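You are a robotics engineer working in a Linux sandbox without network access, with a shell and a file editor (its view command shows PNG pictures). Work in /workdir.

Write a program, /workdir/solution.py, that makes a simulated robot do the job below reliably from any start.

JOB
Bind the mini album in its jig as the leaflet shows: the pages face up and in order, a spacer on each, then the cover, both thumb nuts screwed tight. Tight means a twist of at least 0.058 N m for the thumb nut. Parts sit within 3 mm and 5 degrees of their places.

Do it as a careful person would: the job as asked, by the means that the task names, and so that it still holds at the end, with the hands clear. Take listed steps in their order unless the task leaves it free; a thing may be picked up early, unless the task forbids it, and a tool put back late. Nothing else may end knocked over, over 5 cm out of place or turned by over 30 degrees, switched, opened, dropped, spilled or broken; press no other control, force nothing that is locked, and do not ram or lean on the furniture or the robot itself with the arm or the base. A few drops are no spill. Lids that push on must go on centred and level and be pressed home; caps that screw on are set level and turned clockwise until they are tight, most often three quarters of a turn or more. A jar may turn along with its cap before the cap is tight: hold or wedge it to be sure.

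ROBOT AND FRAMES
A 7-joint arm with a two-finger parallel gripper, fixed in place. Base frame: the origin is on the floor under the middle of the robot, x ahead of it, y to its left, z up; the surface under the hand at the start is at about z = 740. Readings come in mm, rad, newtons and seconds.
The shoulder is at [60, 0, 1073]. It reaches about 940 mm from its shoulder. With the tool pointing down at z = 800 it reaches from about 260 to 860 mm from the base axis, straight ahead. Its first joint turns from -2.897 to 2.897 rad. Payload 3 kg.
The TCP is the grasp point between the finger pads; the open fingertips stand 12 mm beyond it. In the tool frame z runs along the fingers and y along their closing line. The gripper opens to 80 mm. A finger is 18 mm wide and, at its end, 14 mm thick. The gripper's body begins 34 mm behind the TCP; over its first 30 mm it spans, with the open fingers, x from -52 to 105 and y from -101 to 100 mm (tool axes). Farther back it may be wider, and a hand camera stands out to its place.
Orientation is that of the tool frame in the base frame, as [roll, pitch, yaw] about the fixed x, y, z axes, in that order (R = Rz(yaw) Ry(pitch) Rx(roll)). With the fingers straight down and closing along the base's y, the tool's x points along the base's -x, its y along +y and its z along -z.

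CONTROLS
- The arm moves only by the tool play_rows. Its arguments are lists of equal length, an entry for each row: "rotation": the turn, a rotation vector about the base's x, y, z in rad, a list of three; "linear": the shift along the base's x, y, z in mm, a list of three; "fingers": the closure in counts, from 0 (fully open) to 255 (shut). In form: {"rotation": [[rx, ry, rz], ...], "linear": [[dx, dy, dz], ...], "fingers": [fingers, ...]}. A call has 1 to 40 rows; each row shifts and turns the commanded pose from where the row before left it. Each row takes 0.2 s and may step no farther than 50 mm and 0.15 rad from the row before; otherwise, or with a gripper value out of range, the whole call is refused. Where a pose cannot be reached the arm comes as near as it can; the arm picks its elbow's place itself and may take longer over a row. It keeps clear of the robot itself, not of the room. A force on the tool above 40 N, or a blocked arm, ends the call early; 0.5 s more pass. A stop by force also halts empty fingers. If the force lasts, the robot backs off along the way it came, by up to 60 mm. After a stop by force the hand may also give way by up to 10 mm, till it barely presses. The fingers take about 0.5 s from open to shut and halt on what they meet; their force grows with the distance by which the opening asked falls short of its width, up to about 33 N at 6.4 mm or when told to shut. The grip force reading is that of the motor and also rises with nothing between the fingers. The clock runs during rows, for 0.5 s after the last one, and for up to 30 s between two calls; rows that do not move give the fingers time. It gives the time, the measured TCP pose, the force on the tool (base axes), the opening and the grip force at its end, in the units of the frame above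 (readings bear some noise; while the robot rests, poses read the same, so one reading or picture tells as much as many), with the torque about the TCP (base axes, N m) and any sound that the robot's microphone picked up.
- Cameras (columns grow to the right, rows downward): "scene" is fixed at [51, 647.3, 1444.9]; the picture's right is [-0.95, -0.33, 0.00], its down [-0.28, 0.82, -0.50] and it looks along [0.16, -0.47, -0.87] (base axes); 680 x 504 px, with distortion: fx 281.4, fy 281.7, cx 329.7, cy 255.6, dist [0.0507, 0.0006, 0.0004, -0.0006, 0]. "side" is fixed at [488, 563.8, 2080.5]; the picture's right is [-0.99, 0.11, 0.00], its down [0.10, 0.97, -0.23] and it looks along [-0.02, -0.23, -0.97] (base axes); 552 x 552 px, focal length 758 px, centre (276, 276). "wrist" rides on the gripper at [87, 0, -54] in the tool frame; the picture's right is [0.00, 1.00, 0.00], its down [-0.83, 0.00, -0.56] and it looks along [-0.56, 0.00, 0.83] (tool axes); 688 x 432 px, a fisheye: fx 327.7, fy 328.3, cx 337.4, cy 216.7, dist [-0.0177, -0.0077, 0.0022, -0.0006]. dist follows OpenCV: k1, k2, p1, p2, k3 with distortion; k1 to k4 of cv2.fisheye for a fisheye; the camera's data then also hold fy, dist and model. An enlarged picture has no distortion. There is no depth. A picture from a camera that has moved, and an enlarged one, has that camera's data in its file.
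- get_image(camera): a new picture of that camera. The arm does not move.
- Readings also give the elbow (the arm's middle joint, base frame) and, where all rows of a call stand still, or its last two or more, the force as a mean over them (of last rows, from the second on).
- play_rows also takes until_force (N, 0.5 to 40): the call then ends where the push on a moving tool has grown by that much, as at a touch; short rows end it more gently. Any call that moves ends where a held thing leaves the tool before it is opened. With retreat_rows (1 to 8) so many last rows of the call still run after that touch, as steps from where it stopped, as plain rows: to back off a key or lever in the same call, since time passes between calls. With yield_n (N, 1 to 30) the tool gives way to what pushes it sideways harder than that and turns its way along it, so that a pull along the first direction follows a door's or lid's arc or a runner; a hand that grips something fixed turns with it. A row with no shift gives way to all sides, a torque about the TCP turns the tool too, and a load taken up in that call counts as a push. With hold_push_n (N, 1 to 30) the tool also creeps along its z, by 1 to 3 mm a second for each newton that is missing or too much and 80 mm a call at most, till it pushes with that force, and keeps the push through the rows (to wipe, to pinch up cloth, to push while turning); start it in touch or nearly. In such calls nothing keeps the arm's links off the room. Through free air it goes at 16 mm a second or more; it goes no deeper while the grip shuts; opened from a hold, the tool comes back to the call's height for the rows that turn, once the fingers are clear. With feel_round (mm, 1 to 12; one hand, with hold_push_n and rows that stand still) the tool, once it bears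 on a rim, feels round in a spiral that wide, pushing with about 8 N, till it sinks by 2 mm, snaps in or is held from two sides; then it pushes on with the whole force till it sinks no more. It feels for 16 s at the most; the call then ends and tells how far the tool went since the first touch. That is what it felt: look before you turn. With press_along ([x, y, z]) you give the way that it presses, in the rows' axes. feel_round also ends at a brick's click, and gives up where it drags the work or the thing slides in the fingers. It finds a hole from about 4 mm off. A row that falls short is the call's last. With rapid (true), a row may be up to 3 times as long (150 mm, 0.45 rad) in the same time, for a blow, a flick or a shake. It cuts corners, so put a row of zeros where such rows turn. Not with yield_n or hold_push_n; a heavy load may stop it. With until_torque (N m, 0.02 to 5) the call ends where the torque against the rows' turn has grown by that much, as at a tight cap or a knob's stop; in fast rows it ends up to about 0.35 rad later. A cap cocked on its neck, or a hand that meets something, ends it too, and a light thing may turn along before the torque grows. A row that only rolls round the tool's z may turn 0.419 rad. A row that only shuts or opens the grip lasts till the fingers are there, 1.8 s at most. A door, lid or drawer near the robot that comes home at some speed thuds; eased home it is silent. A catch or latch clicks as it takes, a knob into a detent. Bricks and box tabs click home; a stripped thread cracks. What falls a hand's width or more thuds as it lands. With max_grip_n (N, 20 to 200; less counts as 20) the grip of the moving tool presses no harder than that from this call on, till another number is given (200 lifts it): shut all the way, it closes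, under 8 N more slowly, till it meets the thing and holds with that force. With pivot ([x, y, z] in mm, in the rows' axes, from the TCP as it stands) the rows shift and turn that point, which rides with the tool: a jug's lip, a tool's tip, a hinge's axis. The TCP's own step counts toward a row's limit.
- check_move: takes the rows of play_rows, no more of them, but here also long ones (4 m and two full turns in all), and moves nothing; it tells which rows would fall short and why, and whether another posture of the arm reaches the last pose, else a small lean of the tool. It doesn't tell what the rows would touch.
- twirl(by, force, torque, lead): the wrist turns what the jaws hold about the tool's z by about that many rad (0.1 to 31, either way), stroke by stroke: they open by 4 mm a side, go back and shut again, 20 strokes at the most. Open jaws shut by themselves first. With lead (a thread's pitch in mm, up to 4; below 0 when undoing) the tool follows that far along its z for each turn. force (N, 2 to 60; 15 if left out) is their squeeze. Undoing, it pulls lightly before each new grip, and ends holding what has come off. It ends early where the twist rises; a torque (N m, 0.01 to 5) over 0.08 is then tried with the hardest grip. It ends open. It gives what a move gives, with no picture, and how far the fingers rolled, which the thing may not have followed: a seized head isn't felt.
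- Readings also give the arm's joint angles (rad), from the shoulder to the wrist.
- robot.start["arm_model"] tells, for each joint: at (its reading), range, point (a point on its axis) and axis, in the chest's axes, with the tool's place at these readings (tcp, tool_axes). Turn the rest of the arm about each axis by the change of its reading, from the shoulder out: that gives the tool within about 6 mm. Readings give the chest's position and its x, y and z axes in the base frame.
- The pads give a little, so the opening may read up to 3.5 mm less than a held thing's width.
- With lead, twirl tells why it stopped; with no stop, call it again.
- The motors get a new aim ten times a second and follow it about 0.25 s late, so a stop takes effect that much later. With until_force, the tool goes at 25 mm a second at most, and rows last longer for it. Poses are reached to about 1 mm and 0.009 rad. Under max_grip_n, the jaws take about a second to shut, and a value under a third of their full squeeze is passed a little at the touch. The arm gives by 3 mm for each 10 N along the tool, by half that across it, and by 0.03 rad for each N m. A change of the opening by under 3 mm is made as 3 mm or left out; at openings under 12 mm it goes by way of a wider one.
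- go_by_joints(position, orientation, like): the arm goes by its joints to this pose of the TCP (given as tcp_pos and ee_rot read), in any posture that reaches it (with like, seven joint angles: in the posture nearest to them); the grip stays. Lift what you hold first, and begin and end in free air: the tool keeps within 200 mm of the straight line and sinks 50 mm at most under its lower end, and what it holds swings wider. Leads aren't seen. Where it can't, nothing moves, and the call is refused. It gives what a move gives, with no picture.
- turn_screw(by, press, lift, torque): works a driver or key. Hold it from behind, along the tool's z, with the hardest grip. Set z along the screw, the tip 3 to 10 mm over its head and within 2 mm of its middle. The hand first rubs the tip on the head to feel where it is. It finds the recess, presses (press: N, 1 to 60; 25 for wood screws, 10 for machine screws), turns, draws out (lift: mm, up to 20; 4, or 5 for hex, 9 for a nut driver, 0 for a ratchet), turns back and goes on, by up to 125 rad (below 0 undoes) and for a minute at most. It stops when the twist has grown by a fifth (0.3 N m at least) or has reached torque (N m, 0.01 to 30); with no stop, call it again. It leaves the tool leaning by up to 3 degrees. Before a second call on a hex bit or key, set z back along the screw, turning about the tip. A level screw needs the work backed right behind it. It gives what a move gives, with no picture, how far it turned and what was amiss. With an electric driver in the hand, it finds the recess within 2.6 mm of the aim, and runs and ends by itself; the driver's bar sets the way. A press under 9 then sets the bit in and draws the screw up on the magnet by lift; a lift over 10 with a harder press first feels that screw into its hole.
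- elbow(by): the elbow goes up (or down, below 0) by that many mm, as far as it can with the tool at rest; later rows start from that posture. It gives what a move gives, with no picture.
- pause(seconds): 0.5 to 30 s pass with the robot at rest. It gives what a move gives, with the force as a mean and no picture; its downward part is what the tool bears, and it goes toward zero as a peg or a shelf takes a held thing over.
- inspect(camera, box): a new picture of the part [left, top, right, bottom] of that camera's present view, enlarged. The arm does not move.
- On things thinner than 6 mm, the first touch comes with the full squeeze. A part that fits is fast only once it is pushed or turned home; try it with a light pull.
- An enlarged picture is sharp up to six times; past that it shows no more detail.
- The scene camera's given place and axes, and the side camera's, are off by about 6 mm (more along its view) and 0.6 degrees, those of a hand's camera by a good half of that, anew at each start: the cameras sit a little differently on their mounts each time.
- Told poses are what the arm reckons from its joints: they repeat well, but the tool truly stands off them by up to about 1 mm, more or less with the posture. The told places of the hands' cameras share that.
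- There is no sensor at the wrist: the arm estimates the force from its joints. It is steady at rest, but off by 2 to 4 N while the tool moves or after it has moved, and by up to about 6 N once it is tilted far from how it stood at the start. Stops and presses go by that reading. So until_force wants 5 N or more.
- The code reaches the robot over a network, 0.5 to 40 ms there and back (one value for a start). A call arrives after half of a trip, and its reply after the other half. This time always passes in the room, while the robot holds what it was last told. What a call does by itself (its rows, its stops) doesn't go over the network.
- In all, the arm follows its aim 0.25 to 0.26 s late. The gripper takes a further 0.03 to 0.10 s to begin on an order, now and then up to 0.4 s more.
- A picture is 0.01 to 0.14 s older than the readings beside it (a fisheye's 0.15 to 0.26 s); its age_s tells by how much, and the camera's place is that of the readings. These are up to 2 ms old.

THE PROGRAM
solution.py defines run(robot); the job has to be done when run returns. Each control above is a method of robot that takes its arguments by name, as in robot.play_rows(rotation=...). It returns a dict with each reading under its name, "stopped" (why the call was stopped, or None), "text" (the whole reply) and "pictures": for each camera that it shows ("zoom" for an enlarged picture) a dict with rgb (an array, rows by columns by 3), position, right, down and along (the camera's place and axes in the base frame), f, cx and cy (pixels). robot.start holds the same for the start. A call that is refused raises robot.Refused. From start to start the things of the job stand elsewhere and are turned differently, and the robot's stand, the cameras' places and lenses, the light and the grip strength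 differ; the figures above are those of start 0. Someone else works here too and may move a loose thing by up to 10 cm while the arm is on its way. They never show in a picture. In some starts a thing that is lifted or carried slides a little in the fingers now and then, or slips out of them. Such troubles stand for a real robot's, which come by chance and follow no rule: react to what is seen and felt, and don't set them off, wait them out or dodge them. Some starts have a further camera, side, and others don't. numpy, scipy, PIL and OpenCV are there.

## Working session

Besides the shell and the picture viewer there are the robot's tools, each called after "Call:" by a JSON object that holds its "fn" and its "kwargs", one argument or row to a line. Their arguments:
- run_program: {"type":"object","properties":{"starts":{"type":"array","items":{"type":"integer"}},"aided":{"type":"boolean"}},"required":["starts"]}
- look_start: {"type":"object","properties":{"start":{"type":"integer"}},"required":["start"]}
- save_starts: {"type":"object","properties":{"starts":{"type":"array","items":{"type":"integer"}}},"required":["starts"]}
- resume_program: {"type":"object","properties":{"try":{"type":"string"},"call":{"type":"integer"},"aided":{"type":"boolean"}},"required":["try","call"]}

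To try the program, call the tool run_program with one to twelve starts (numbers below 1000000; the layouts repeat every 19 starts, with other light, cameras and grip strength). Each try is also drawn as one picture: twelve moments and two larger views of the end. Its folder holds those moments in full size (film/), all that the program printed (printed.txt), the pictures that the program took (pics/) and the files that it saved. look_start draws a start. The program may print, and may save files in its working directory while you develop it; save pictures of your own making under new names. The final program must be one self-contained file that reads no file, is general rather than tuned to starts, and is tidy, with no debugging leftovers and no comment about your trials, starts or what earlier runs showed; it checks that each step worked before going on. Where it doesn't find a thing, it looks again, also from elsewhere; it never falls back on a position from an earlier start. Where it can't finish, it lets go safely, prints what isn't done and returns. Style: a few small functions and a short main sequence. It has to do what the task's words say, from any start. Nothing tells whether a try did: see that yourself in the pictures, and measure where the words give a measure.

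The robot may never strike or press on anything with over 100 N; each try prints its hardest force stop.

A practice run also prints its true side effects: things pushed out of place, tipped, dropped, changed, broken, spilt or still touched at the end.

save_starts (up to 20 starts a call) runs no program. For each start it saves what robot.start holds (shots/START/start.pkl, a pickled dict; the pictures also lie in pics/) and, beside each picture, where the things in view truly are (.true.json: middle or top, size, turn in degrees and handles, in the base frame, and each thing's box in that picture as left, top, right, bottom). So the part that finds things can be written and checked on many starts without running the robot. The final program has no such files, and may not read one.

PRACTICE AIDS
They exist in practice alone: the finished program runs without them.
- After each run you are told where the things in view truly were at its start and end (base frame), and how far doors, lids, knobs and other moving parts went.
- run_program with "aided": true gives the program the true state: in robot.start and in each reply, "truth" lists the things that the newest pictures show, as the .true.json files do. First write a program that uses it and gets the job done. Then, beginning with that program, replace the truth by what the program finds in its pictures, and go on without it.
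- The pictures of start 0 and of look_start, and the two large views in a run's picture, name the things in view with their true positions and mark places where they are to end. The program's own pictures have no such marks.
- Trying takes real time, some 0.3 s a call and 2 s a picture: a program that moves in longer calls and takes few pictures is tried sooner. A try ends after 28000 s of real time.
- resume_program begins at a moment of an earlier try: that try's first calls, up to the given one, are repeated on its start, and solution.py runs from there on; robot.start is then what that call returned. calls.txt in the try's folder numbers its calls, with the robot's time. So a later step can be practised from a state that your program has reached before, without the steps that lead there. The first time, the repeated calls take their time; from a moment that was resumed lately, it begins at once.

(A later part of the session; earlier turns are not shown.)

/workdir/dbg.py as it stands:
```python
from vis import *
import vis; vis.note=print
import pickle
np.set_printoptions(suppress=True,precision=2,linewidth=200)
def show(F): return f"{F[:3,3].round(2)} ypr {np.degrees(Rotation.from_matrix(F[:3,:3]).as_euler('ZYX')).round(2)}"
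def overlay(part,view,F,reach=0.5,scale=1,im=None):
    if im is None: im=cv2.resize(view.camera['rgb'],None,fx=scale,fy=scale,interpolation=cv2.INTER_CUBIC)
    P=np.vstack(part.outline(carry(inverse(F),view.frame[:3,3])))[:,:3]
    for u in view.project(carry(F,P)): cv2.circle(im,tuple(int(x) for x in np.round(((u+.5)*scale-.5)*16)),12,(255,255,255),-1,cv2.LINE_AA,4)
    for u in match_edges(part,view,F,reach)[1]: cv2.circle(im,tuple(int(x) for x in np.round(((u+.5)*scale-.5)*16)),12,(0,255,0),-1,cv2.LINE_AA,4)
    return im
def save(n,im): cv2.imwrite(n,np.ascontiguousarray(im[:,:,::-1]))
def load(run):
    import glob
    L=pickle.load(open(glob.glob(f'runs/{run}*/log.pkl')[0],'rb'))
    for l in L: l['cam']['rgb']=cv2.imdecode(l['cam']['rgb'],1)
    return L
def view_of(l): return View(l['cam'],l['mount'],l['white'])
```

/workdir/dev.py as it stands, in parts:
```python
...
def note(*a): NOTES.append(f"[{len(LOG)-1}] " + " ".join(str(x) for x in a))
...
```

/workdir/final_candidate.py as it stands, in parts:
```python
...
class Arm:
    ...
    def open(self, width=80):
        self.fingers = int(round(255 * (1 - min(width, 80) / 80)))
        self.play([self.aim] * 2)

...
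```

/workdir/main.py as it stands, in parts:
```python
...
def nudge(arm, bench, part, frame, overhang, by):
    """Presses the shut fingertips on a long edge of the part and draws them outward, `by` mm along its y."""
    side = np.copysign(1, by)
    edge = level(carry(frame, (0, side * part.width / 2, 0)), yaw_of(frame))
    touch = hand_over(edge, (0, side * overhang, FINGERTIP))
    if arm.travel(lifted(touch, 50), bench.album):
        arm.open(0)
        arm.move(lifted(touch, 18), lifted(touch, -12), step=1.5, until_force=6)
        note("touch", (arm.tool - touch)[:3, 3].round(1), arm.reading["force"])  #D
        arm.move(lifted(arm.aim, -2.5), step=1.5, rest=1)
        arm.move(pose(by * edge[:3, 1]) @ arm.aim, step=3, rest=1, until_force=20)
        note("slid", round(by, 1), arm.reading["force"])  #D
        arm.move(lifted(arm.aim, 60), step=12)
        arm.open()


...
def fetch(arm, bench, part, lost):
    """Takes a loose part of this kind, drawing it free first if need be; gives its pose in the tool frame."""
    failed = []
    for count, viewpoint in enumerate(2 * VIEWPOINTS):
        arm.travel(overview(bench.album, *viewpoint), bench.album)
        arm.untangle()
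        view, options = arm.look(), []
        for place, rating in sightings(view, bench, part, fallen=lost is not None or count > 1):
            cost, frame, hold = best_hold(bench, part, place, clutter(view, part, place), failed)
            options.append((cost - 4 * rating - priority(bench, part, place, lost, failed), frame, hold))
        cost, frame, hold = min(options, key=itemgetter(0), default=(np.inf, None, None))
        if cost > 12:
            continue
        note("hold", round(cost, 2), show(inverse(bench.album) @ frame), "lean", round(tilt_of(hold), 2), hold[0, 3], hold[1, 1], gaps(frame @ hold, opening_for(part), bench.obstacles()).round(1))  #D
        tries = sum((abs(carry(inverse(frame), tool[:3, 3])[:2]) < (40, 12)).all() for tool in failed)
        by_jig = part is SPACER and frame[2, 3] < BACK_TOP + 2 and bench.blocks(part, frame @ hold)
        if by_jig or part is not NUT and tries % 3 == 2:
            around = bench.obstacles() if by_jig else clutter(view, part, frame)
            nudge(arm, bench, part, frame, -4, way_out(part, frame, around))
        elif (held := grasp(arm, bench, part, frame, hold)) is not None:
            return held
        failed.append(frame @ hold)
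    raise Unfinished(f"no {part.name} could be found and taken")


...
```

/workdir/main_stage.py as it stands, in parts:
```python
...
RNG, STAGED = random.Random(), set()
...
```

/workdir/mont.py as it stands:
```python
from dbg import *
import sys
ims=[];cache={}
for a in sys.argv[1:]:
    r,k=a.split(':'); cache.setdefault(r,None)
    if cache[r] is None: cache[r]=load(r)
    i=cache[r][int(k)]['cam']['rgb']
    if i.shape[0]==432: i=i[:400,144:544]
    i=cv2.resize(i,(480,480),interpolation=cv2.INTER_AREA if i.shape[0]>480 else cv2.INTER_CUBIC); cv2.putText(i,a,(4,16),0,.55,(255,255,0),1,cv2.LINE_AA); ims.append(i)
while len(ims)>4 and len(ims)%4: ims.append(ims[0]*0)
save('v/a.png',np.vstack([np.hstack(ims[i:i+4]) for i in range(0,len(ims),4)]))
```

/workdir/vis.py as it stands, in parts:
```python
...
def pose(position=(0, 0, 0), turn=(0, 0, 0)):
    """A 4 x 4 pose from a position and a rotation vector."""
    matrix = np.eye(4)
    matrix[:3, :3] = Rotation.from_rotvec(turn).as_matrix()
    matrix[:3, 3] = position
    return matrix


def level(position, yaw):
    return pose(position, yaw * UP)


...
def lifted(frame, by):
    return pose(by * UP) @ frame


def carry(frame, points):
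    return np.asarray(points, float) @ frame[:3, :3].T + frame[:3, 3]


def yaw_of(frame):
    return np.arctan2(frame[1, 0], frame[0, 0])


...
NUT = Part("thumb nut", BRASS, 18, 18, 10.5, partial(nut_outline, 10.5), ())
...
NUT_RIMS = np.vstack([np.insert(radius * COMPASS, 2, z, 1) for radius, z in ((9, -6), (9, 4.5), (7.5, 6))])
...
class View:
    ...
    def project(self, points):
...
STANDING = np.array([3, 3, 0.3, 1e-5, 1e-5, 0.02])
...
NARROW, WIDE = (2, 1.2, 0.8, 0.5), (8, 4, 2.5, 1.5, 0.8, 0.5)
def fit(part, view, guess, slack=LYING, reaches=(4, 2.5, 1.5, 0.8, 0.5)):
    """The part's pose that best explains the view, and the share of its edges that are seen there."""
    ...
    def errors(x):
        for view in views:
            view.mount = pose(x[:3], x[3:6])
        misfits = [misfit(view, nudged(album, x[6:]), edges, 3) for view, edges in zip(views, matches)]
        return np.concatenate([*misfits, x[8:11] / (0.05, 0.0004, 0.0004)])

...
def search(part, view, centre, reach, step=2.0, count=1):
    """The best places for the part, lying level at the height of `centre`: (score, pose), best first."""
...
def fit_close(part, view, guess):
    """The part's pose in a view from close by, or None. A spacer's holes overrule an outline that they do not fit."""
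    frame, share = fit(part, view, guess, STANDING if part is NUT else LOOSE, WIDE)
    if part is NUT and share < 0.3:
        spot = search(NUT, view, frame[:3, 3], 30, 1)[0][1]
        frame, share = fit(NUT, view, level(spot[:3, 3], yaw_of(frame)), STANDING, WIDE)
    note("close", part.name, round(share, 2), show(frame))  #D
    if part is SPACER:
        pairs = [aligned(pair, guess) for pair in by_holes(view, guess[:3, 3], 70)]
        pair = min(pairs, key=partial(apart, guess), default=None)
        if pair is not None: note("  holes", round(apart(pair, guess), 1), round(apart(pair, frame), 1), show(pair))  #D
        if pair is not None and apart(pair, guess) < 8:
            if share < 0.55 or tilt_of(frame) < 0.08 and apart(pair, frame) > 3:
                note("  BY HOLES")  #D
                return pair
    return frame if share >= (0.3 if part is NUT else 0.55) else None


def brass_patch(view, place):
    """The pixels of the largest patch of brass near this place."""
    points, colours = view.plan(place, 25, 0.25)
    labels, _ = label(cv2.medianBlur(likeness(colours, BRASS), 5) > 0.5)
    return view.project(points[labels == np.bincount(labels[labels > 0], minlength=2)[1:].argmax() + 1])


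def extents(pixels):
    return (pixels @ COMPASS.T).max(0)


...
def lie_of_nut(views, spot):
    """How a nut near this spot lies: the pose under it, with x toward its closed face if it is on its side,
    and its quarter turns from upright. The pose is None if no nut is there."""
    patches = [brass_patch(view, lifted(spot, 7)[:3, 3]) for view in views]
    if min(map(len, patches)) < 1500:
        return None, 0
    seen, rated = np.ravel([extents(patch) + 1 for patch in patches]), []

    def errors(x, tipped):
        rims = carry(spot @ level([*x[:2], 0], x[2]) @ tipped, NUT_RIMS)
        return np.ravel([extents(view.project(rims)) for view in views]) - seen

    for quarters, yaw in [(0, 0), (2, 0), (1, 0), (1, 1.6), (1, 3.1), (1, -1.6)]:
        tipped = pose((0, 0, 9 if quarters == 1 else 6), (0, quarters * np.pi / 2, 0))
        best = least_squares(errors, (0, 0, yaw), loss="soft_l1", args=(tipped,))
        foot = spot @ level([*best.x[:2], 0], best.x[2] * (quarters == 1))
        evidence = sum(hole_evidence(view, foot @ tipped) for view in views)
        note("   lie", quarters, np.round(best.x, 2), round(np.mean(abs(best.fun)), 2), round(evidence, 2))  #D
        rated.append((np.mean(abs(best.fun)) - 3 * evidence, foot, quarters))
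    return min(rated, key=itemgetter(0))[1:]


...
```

```bash
cd /workdir; sed -n '/PLACED album cover/,$p' runs/051_start211/notes.txt | grep -v "   lie" | head -34 | cut -c1-140; python mont.py 051_start211:101 051_start211:105 051_start210:99 051_start210:100 051_start210:102 051_start214:114 051_start214:115 051_start214:96
```

```text
[86] PLACED album cover [ 0.05  0.57 -0.78] ypr [-0.05 -0.15 -0.94] [0.9, 0.9, 0.9] 532.0
[86]   spine 1.0
[87]   seen 0.85 1.0 True [93.67 81.6  -8.42] ypr [44.87  0.02  0.  ]
[87]   seen 0.77 1.0 True [  75.19 -114.48   -8.39] ypr [44.87  0.02  0.  ]
[87] hold -3.54 [  75.19 -114.48   -8.39] ypr [89.87  0.01  0.01] lean 0.0 0.0 1.0 [59.3 47.2 33.4 68.3 81.1]
[88] close thumb nut 0.98 [497.4  160.04 750.26] ypr [45.  0. -0.]
[88] at grip [0.7 0.2 0.1] [-1.0, 0.7, 0.8]
[88] STAGED 1 drop
[89] PLACED thumb nut [-0.07 -0.   -2.24] ypr [ 0. -0.  0.] [0.08, 0.0] 599.6
[90]   seen 0.85 0.96 True [93.53 82.11 -8.41] ypr [44.87  0.02  0.  ]
[90] hold -3.31 [93.53 82.11 -8.41] ypr [89.87  0.01  0.01] lean 0.0 0.0 1.0 [27.1 28.1 41.1 16.1 63.4]
[91] close thumb nut 0.94 [648.9  285.87 750.34] ypr [45. -0. -0.]
[91] at grip [-0.5  0.1  0.1] [-0.3, 0.5, -0.4]
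[93] LIE 0 [-0.46  0.02  0.  ] ypr [0. 0. 0.]
[94] close thumb nut 0.9 [518.76 288.76 802.08] ypr [-44.87  -0.01   0.01]
[94] at grip [ 0.2 -0.1  0. ] [0.5, -1.0, 0.8]
[95] nut in hand [1.06 0.04 0.02] 0.65
[95] on tip [-0.4  0.2  0.7] [-1.2, 0.1, 3.6] [0. 0.]
[95] twirl 0.11 None 19.722 [506.5, 339.2, 813.0] [-0.4, -0.1, 0.4] 27.8 2.063 
[95] twirl 0.11 the twist at the wrist rose to the torque asked for 18.012 [507.0, 339.4, 810.7] [-0.8, -0.5, -0.3] 28.1 0.716 
[95] twirl 0.11 the twist at the wrist rose to the torque asked for 0.628 [507.4, 339.9, 811.0] [-0.8, -0.3, 0.5] 28.1 1.354 
[96] PLACED thumb nut [ 0.3   0.   -0.19] ypr [-0.  0. -0.] [1.0, 1.0] 813.7
[98]   seen 0.48 0.67 True [-89.82 -65.12  -8.32] ypr [44.87  0.02  0.  ]
[98] hold 0.29 [-89.82 -65.12  -8.32] ypr [59.87  0.02  0.01] lean 0.0 0.0 1.0 [ 4.9 20.2 13.2 41.2 73.2]
[99] close thumb nut 0.9 [416.72 311.71 750.33] ypr [15. -0.  0.]
[99] STOP stopped in row 22: the force on the tool changed by as much as was asked; the commanded po [416.8, 312.0, 764.7] [-5.2, -2.6, 12.9
[99] at grip [0.1 0.3 7.9] [-5.2, -2.6, 12.9]
[99] GRASP FAILED 28.1
[100]   seen 0.78 0.73 True [-89.04 -64.59  -8.35] ypr [44.87  0.02  0.  ]
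[100] hold 0.39 [-89.04 -64.59  -8.35] ypr [89.87  0.01  0.01] lean 0.0 0.0 1.0 [ 9.6 14.6 13.1 35.6 73.1]
[101] close thumb nut 0.88 [416.27 311.61 750.31] ypr [45. -0. -0.]
[101] STOP stopped in row 22: the force on the tool changed by as much as was asked; the commanded po [416.1, 312.3, 764.7] [0.5, -0.9, 1.0]
[101] at grip [-0.2  0.7  7.9] [0.5, -0.9, 1.0]
[101] GRASP FAILED 27.6
```

View /workdir/v/a.png

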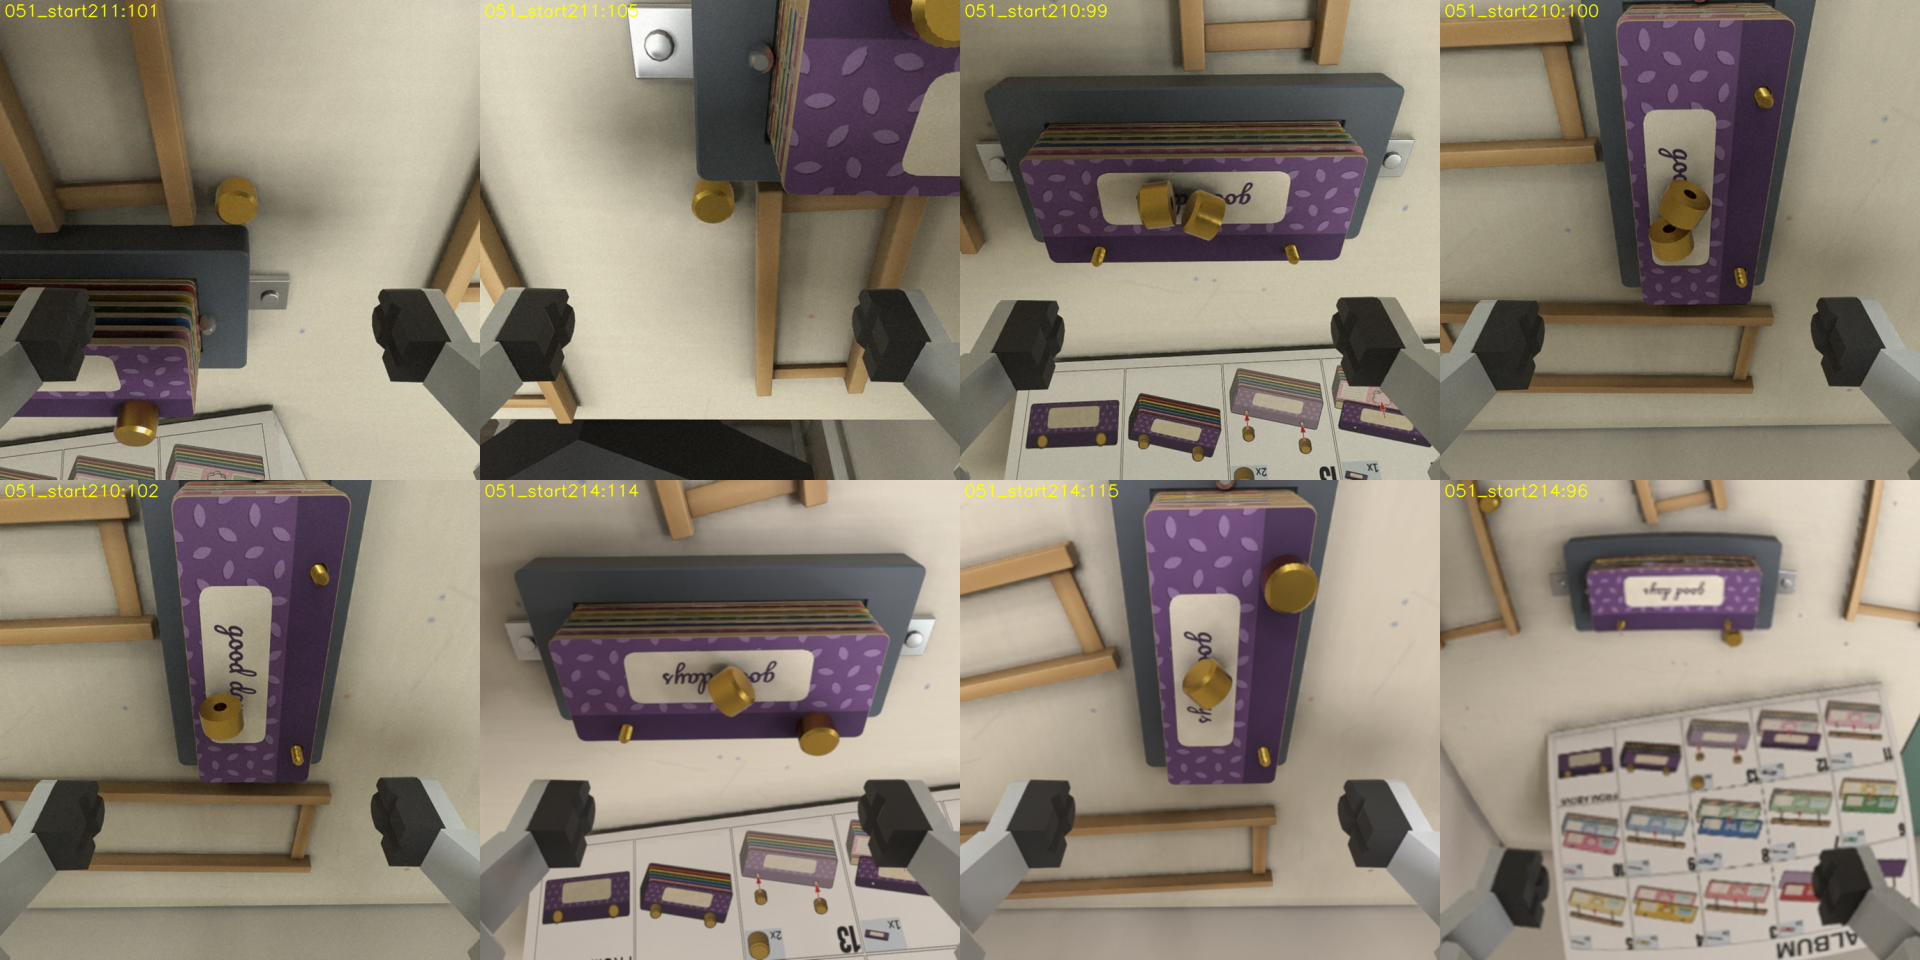

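```bash
cd /workdir; cat > t50.py <<'EOF'
from dbg import *
import vis,sys,glob,re
vis.note=lambda *a:None
for d in sorted(glob.glob('runs/051_*')+glob.glob('runs/050_*')):
    L=load(d[5:]); out=[]
    for k,q,p in re.findall(r'\[(\d+)\] close thumb nut (\S+) \[(.*?)\]',open(d+'/notes.txt').read()):
        if float(q)<0.5:
            p=np.array([float(x) for x in p.split()]); sc,sp=search(NUT,view_of(L[int(k)]),p,30,1)[0]
            out.append(f"{k}:q{q} s{sc:.2f} d{np.linalg.norm(sp[:3,3]-p):.1f}")
    print(d[-3:],' | '.join(out))
L=load('051_start214'); spot=next(l['spot'] for l in L if 'spot' in l); ims=[]
vis.note=print
for k in (114,121):
    views=[view_of(L[k]),view_of(L[k+1])]
    foot,q=lie_of_nut(views,spot); mid=foot@pose((0,0,9 if q==1 else 6),(0,q*np.pi/2,0))
    for v in views:
        P=brass_patch(v,lifted(spot,7)[:3,3]); R=v.project(carry(mid,NUT_RIMS))
        c=v.project(mid[:3,3]).astype(int); im=v.camera['rgb'][c[1]-60:c[1]+60,c[0]-60:c[0]+60]
        im=cv2.resize(im,None,fx=3,fy=3,interpolation=cv2.INTER_CUBIC)
        f=lambda p:np.int32((p-c+60.5)*3)
        cv2.polylines(im,[cv2.convexHull(f(P))],True,(0,255,0),1); cv2.polylines(im,[cv2.convexHull(f(R))],True,(255,0,0),1)
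        ims.append(im)
save('v/a.png',np.hstack(ims))
EOF
python t50.py
```

```text
224 
225 120:q0.48 s0.85 d3.6
231 91:q0.35 s0.31 d1.0 | 101:q0.46 s0.46 d1.0
209 95:q0.48 s0.89 d4.1 | 109:q0.27 s0.75 d2.0 | 111:q0.19 s0.78 d5.7 | 114:q0.37 s0.93 d3.0
210 92:q0.29 s0.74 d2.2 | 94:q0.27 s0.83 d2.8 | 96:q0.19 s0.81 d3.2 | 107:q0.17 s0.82 d2.2 | 109:q0.17 s0.73 d3.2 | 111:q0.33 s0.89 d3.2 | 123:q0.42 s0.95 d1.4
211 
213 117:q0.33 s0.89 d3.2
214 93:q0.25 s0.31 d1.4 | 113:q0.33 s0.91 d4.0 | 116:q0.33 s0.91 d3.6 | 120:q0.4 s0.88 d3.6
215 112:q0.46 s0.87 d3.6
216 97:q0.12 s0.74 d4.1 | 99:q0.25 s0.89 d4.1 | 101:q0.25 s0.76 d2.8 | 103:q0.37 s0.91 d3.2
217 101:q0.27 s0.73 d2.2 | 103:q0.27 s0.91 d3.6 | 105:q0.35 s0.80 d3.6 | 118:q0.27 s0.81 d3.6 | 120:q0.23 s0.74 d2.8
   lie 0 [-2.39  1.83  0.  ] 3.06 0.37
   lie 2 [-2.65  1.47 -0.25] 2.22 -0.39
   lie 1 [-3.24  0.42 -0.59] 2.56 -0.03
   lie 1 [-3.28  0.84  0.67] 1.63 -0.23
   lie 1 [-4.02  1.06  2.35] 2.49 -0.06
   lie 1 [-3.19  0.27 -0.75] 2.5 0.02
   lie 0 [-2.11  0.75  0.74] 3.04 0.47
   lie 2 [-2.39  0.33 -0.25] 2.29 -0.48
   lie 1 [-2.65 -0.67 -0.59] 1.84 -0.25
   lie 1 [-3.2  -0.1   0.94] 2.11 -0.22
   lie 1 [-3.64  0.02  2.51] 1.87 0.18
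   lie 1 [-3.83 -0.99 -2.2 ] 2.1 0.21
```

View /workdir/v/a.png

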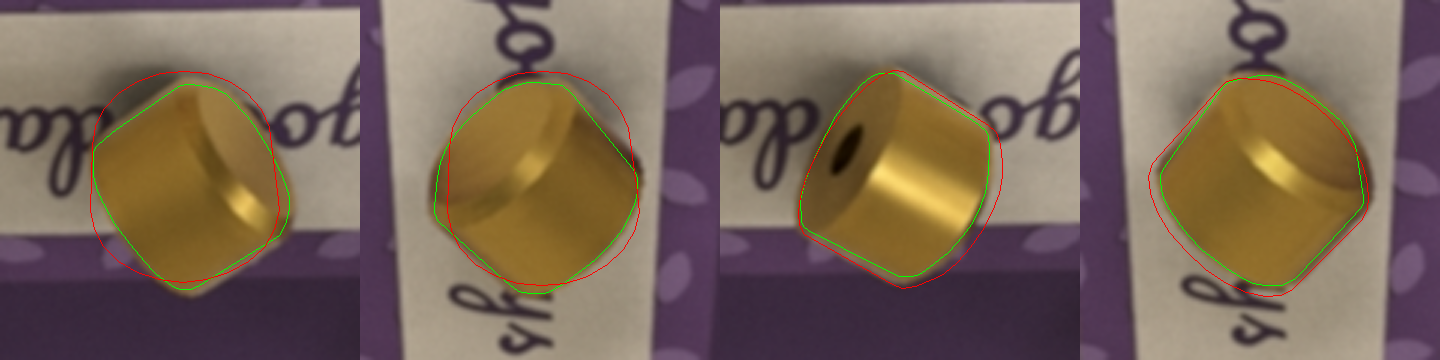

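```bash
cd /workdir; python - <<'EOF'
s=open('vis.py').read()
old=s[s.index("    def errors(x, tipped):"):s.index("        evidence = sum(hole_evidence")]
new='''    def errors(x, tipped):
        rims = carry(spot @ level(x[:3], x[3]) @ tipped, NUT_RIMS)
        return np.r_[np.ravel([extents(view.project(rims)) for view in views]) - seen, 3 * x[2]]

    for quarters, yaw in [(0, 0), (2, 0), *((1, k * np.pi / 4) for k in range(8))]:
        tipped = pose((0, 0, 9 if quarters == 1 else 6), (0, quarters * np.pi / 2, 0))
        best = least_squares(errors, (0, 0, 0, yaw), loss="soft_l1", args=(tipped,))
        foot = spot @ level(best.x[:3], best.x[3] * (quarters == 1))
'''
s=s.replace(old,new)
old=s[s.index("    if part is NUT and share < 0.3:"):s.index('    note("close"')]
new='''    if part is NUT and share < 0.3:
        score, spot = search(NUT, view, frame[:3, 3], 30, 1)[0]
        spot = level(spot[:3, 3], yaw_of(frame))
        frame, share = fit(NUT, view, spot, STANDING, WIDE)
        if share < 0.3 and score > 0.6:
            note("close thumb nut 0.0", show(spot))  #D
            return spot
'''
s=s.replace(old,new)
s=s.replace('''    """The part's pose in a view from close by, or None. A spacer's holes overrule an outline that they do not fit."""''','''    """The part's pose in a view from close by, or None. A spacer's holes overrule an outline that they do not fit,
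    and a nut that has tipped over is known by its colour alone."""''')
open('vis.py','w').write(s)
s=open('main.py').read()
s=s.replace("if by_jig or part is not NUT and tries % 3 == 2:","if by_jig or tries % 3 == 2:")
s=s.replace('''    """Presses the shut fingertips on a long edge of the part and draws them outward, `by` mm along its y."""''','''    """Presses the shut fingertips on an edge of the part and draws them outward, `by` mm along its y."""''')
open('main.py','w').write(s)
EOF
cat > t51.py <<'EOF'
from dbg import *
import vis,sys,glob,re,math,time
rows=[]
vis.note=lambda *a:rows.append(a)
for d in sorted(sum((glob.glob(f'runs/{r}_*') for r in sys.argv[1:]),[])):
    L=load(d[5:]); spot=next((l['spot'] for l in L if 'spot' in l),None); out=[]
    for k,old in re.findall(r'\[(\d+)\] (?:LIE |STAGED lie \d \d+ \()(\d)',open(d+'/notes.txt').read()):
        k=int(k); rows.clear(); t=time.process_time()
        foot,q=lie_of_nut([view_of(L[k-1]),view_of(L[k])],spot); t=time.process_time()-t
        R=sorted((r[3]-3*r[4],r[1],r[2][3],r[3],r[2][2]) for r in rows); b=R[0]
        o=next(r for r in R if r[1]!=b[1] or (b[1]==1 and math.cos(r[2]-b[2])<0.9))
        if q!=int(old) or o[0]-b[0]<1 or b[3]>1.3: out.append(f"{k}:q{q}/{old} e{b[3]:.1f} z{b[4]:.1f} m{o[0]-b[0]:.1f}(q{o[1]})")
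    print(d[-3:],' | '.join(out), round(t,1))
EOF
python t51.py 050 051
```

```text
224 94:q1/1 e0.9 z-0.3 m0.7(q1) | 96:q1/1 e0.9 z-0.6 m0.8(q1) | 123:q1/1 e0.9 z-0.3 m0.9(q0) 0.2
225 93:q1/1 e1.1 z-0.7 m0.9(q0) | 110:q1/1 e1.0 z-0.3 m0.8(q0) 0.1
231 95:q1/1 e0.9 z-0.5 m0.9(q0) | 97:q1/1 e0.9 z-0.7 m0.9(q1) | 103:q1/1 e1.0 z-0.9 m0.7(q0) 0.2
209 116:q1/1 e1.0 z0.2 m0.6(q1) 0.1
210 100:q1/1 e8.1 z0.7 m0.7(q0) | 102:q0/0 e2.6 z1.9 m0.5(q1) 0.2
211  0.1
213  0.1
214 115:q1/0 e0.6 z-1.5 m1.1(q0) 0.2
215  0.2
216 117:q1/1 e0.8 z-0.3 m0.8(q0) 0.2
217  0.1
```

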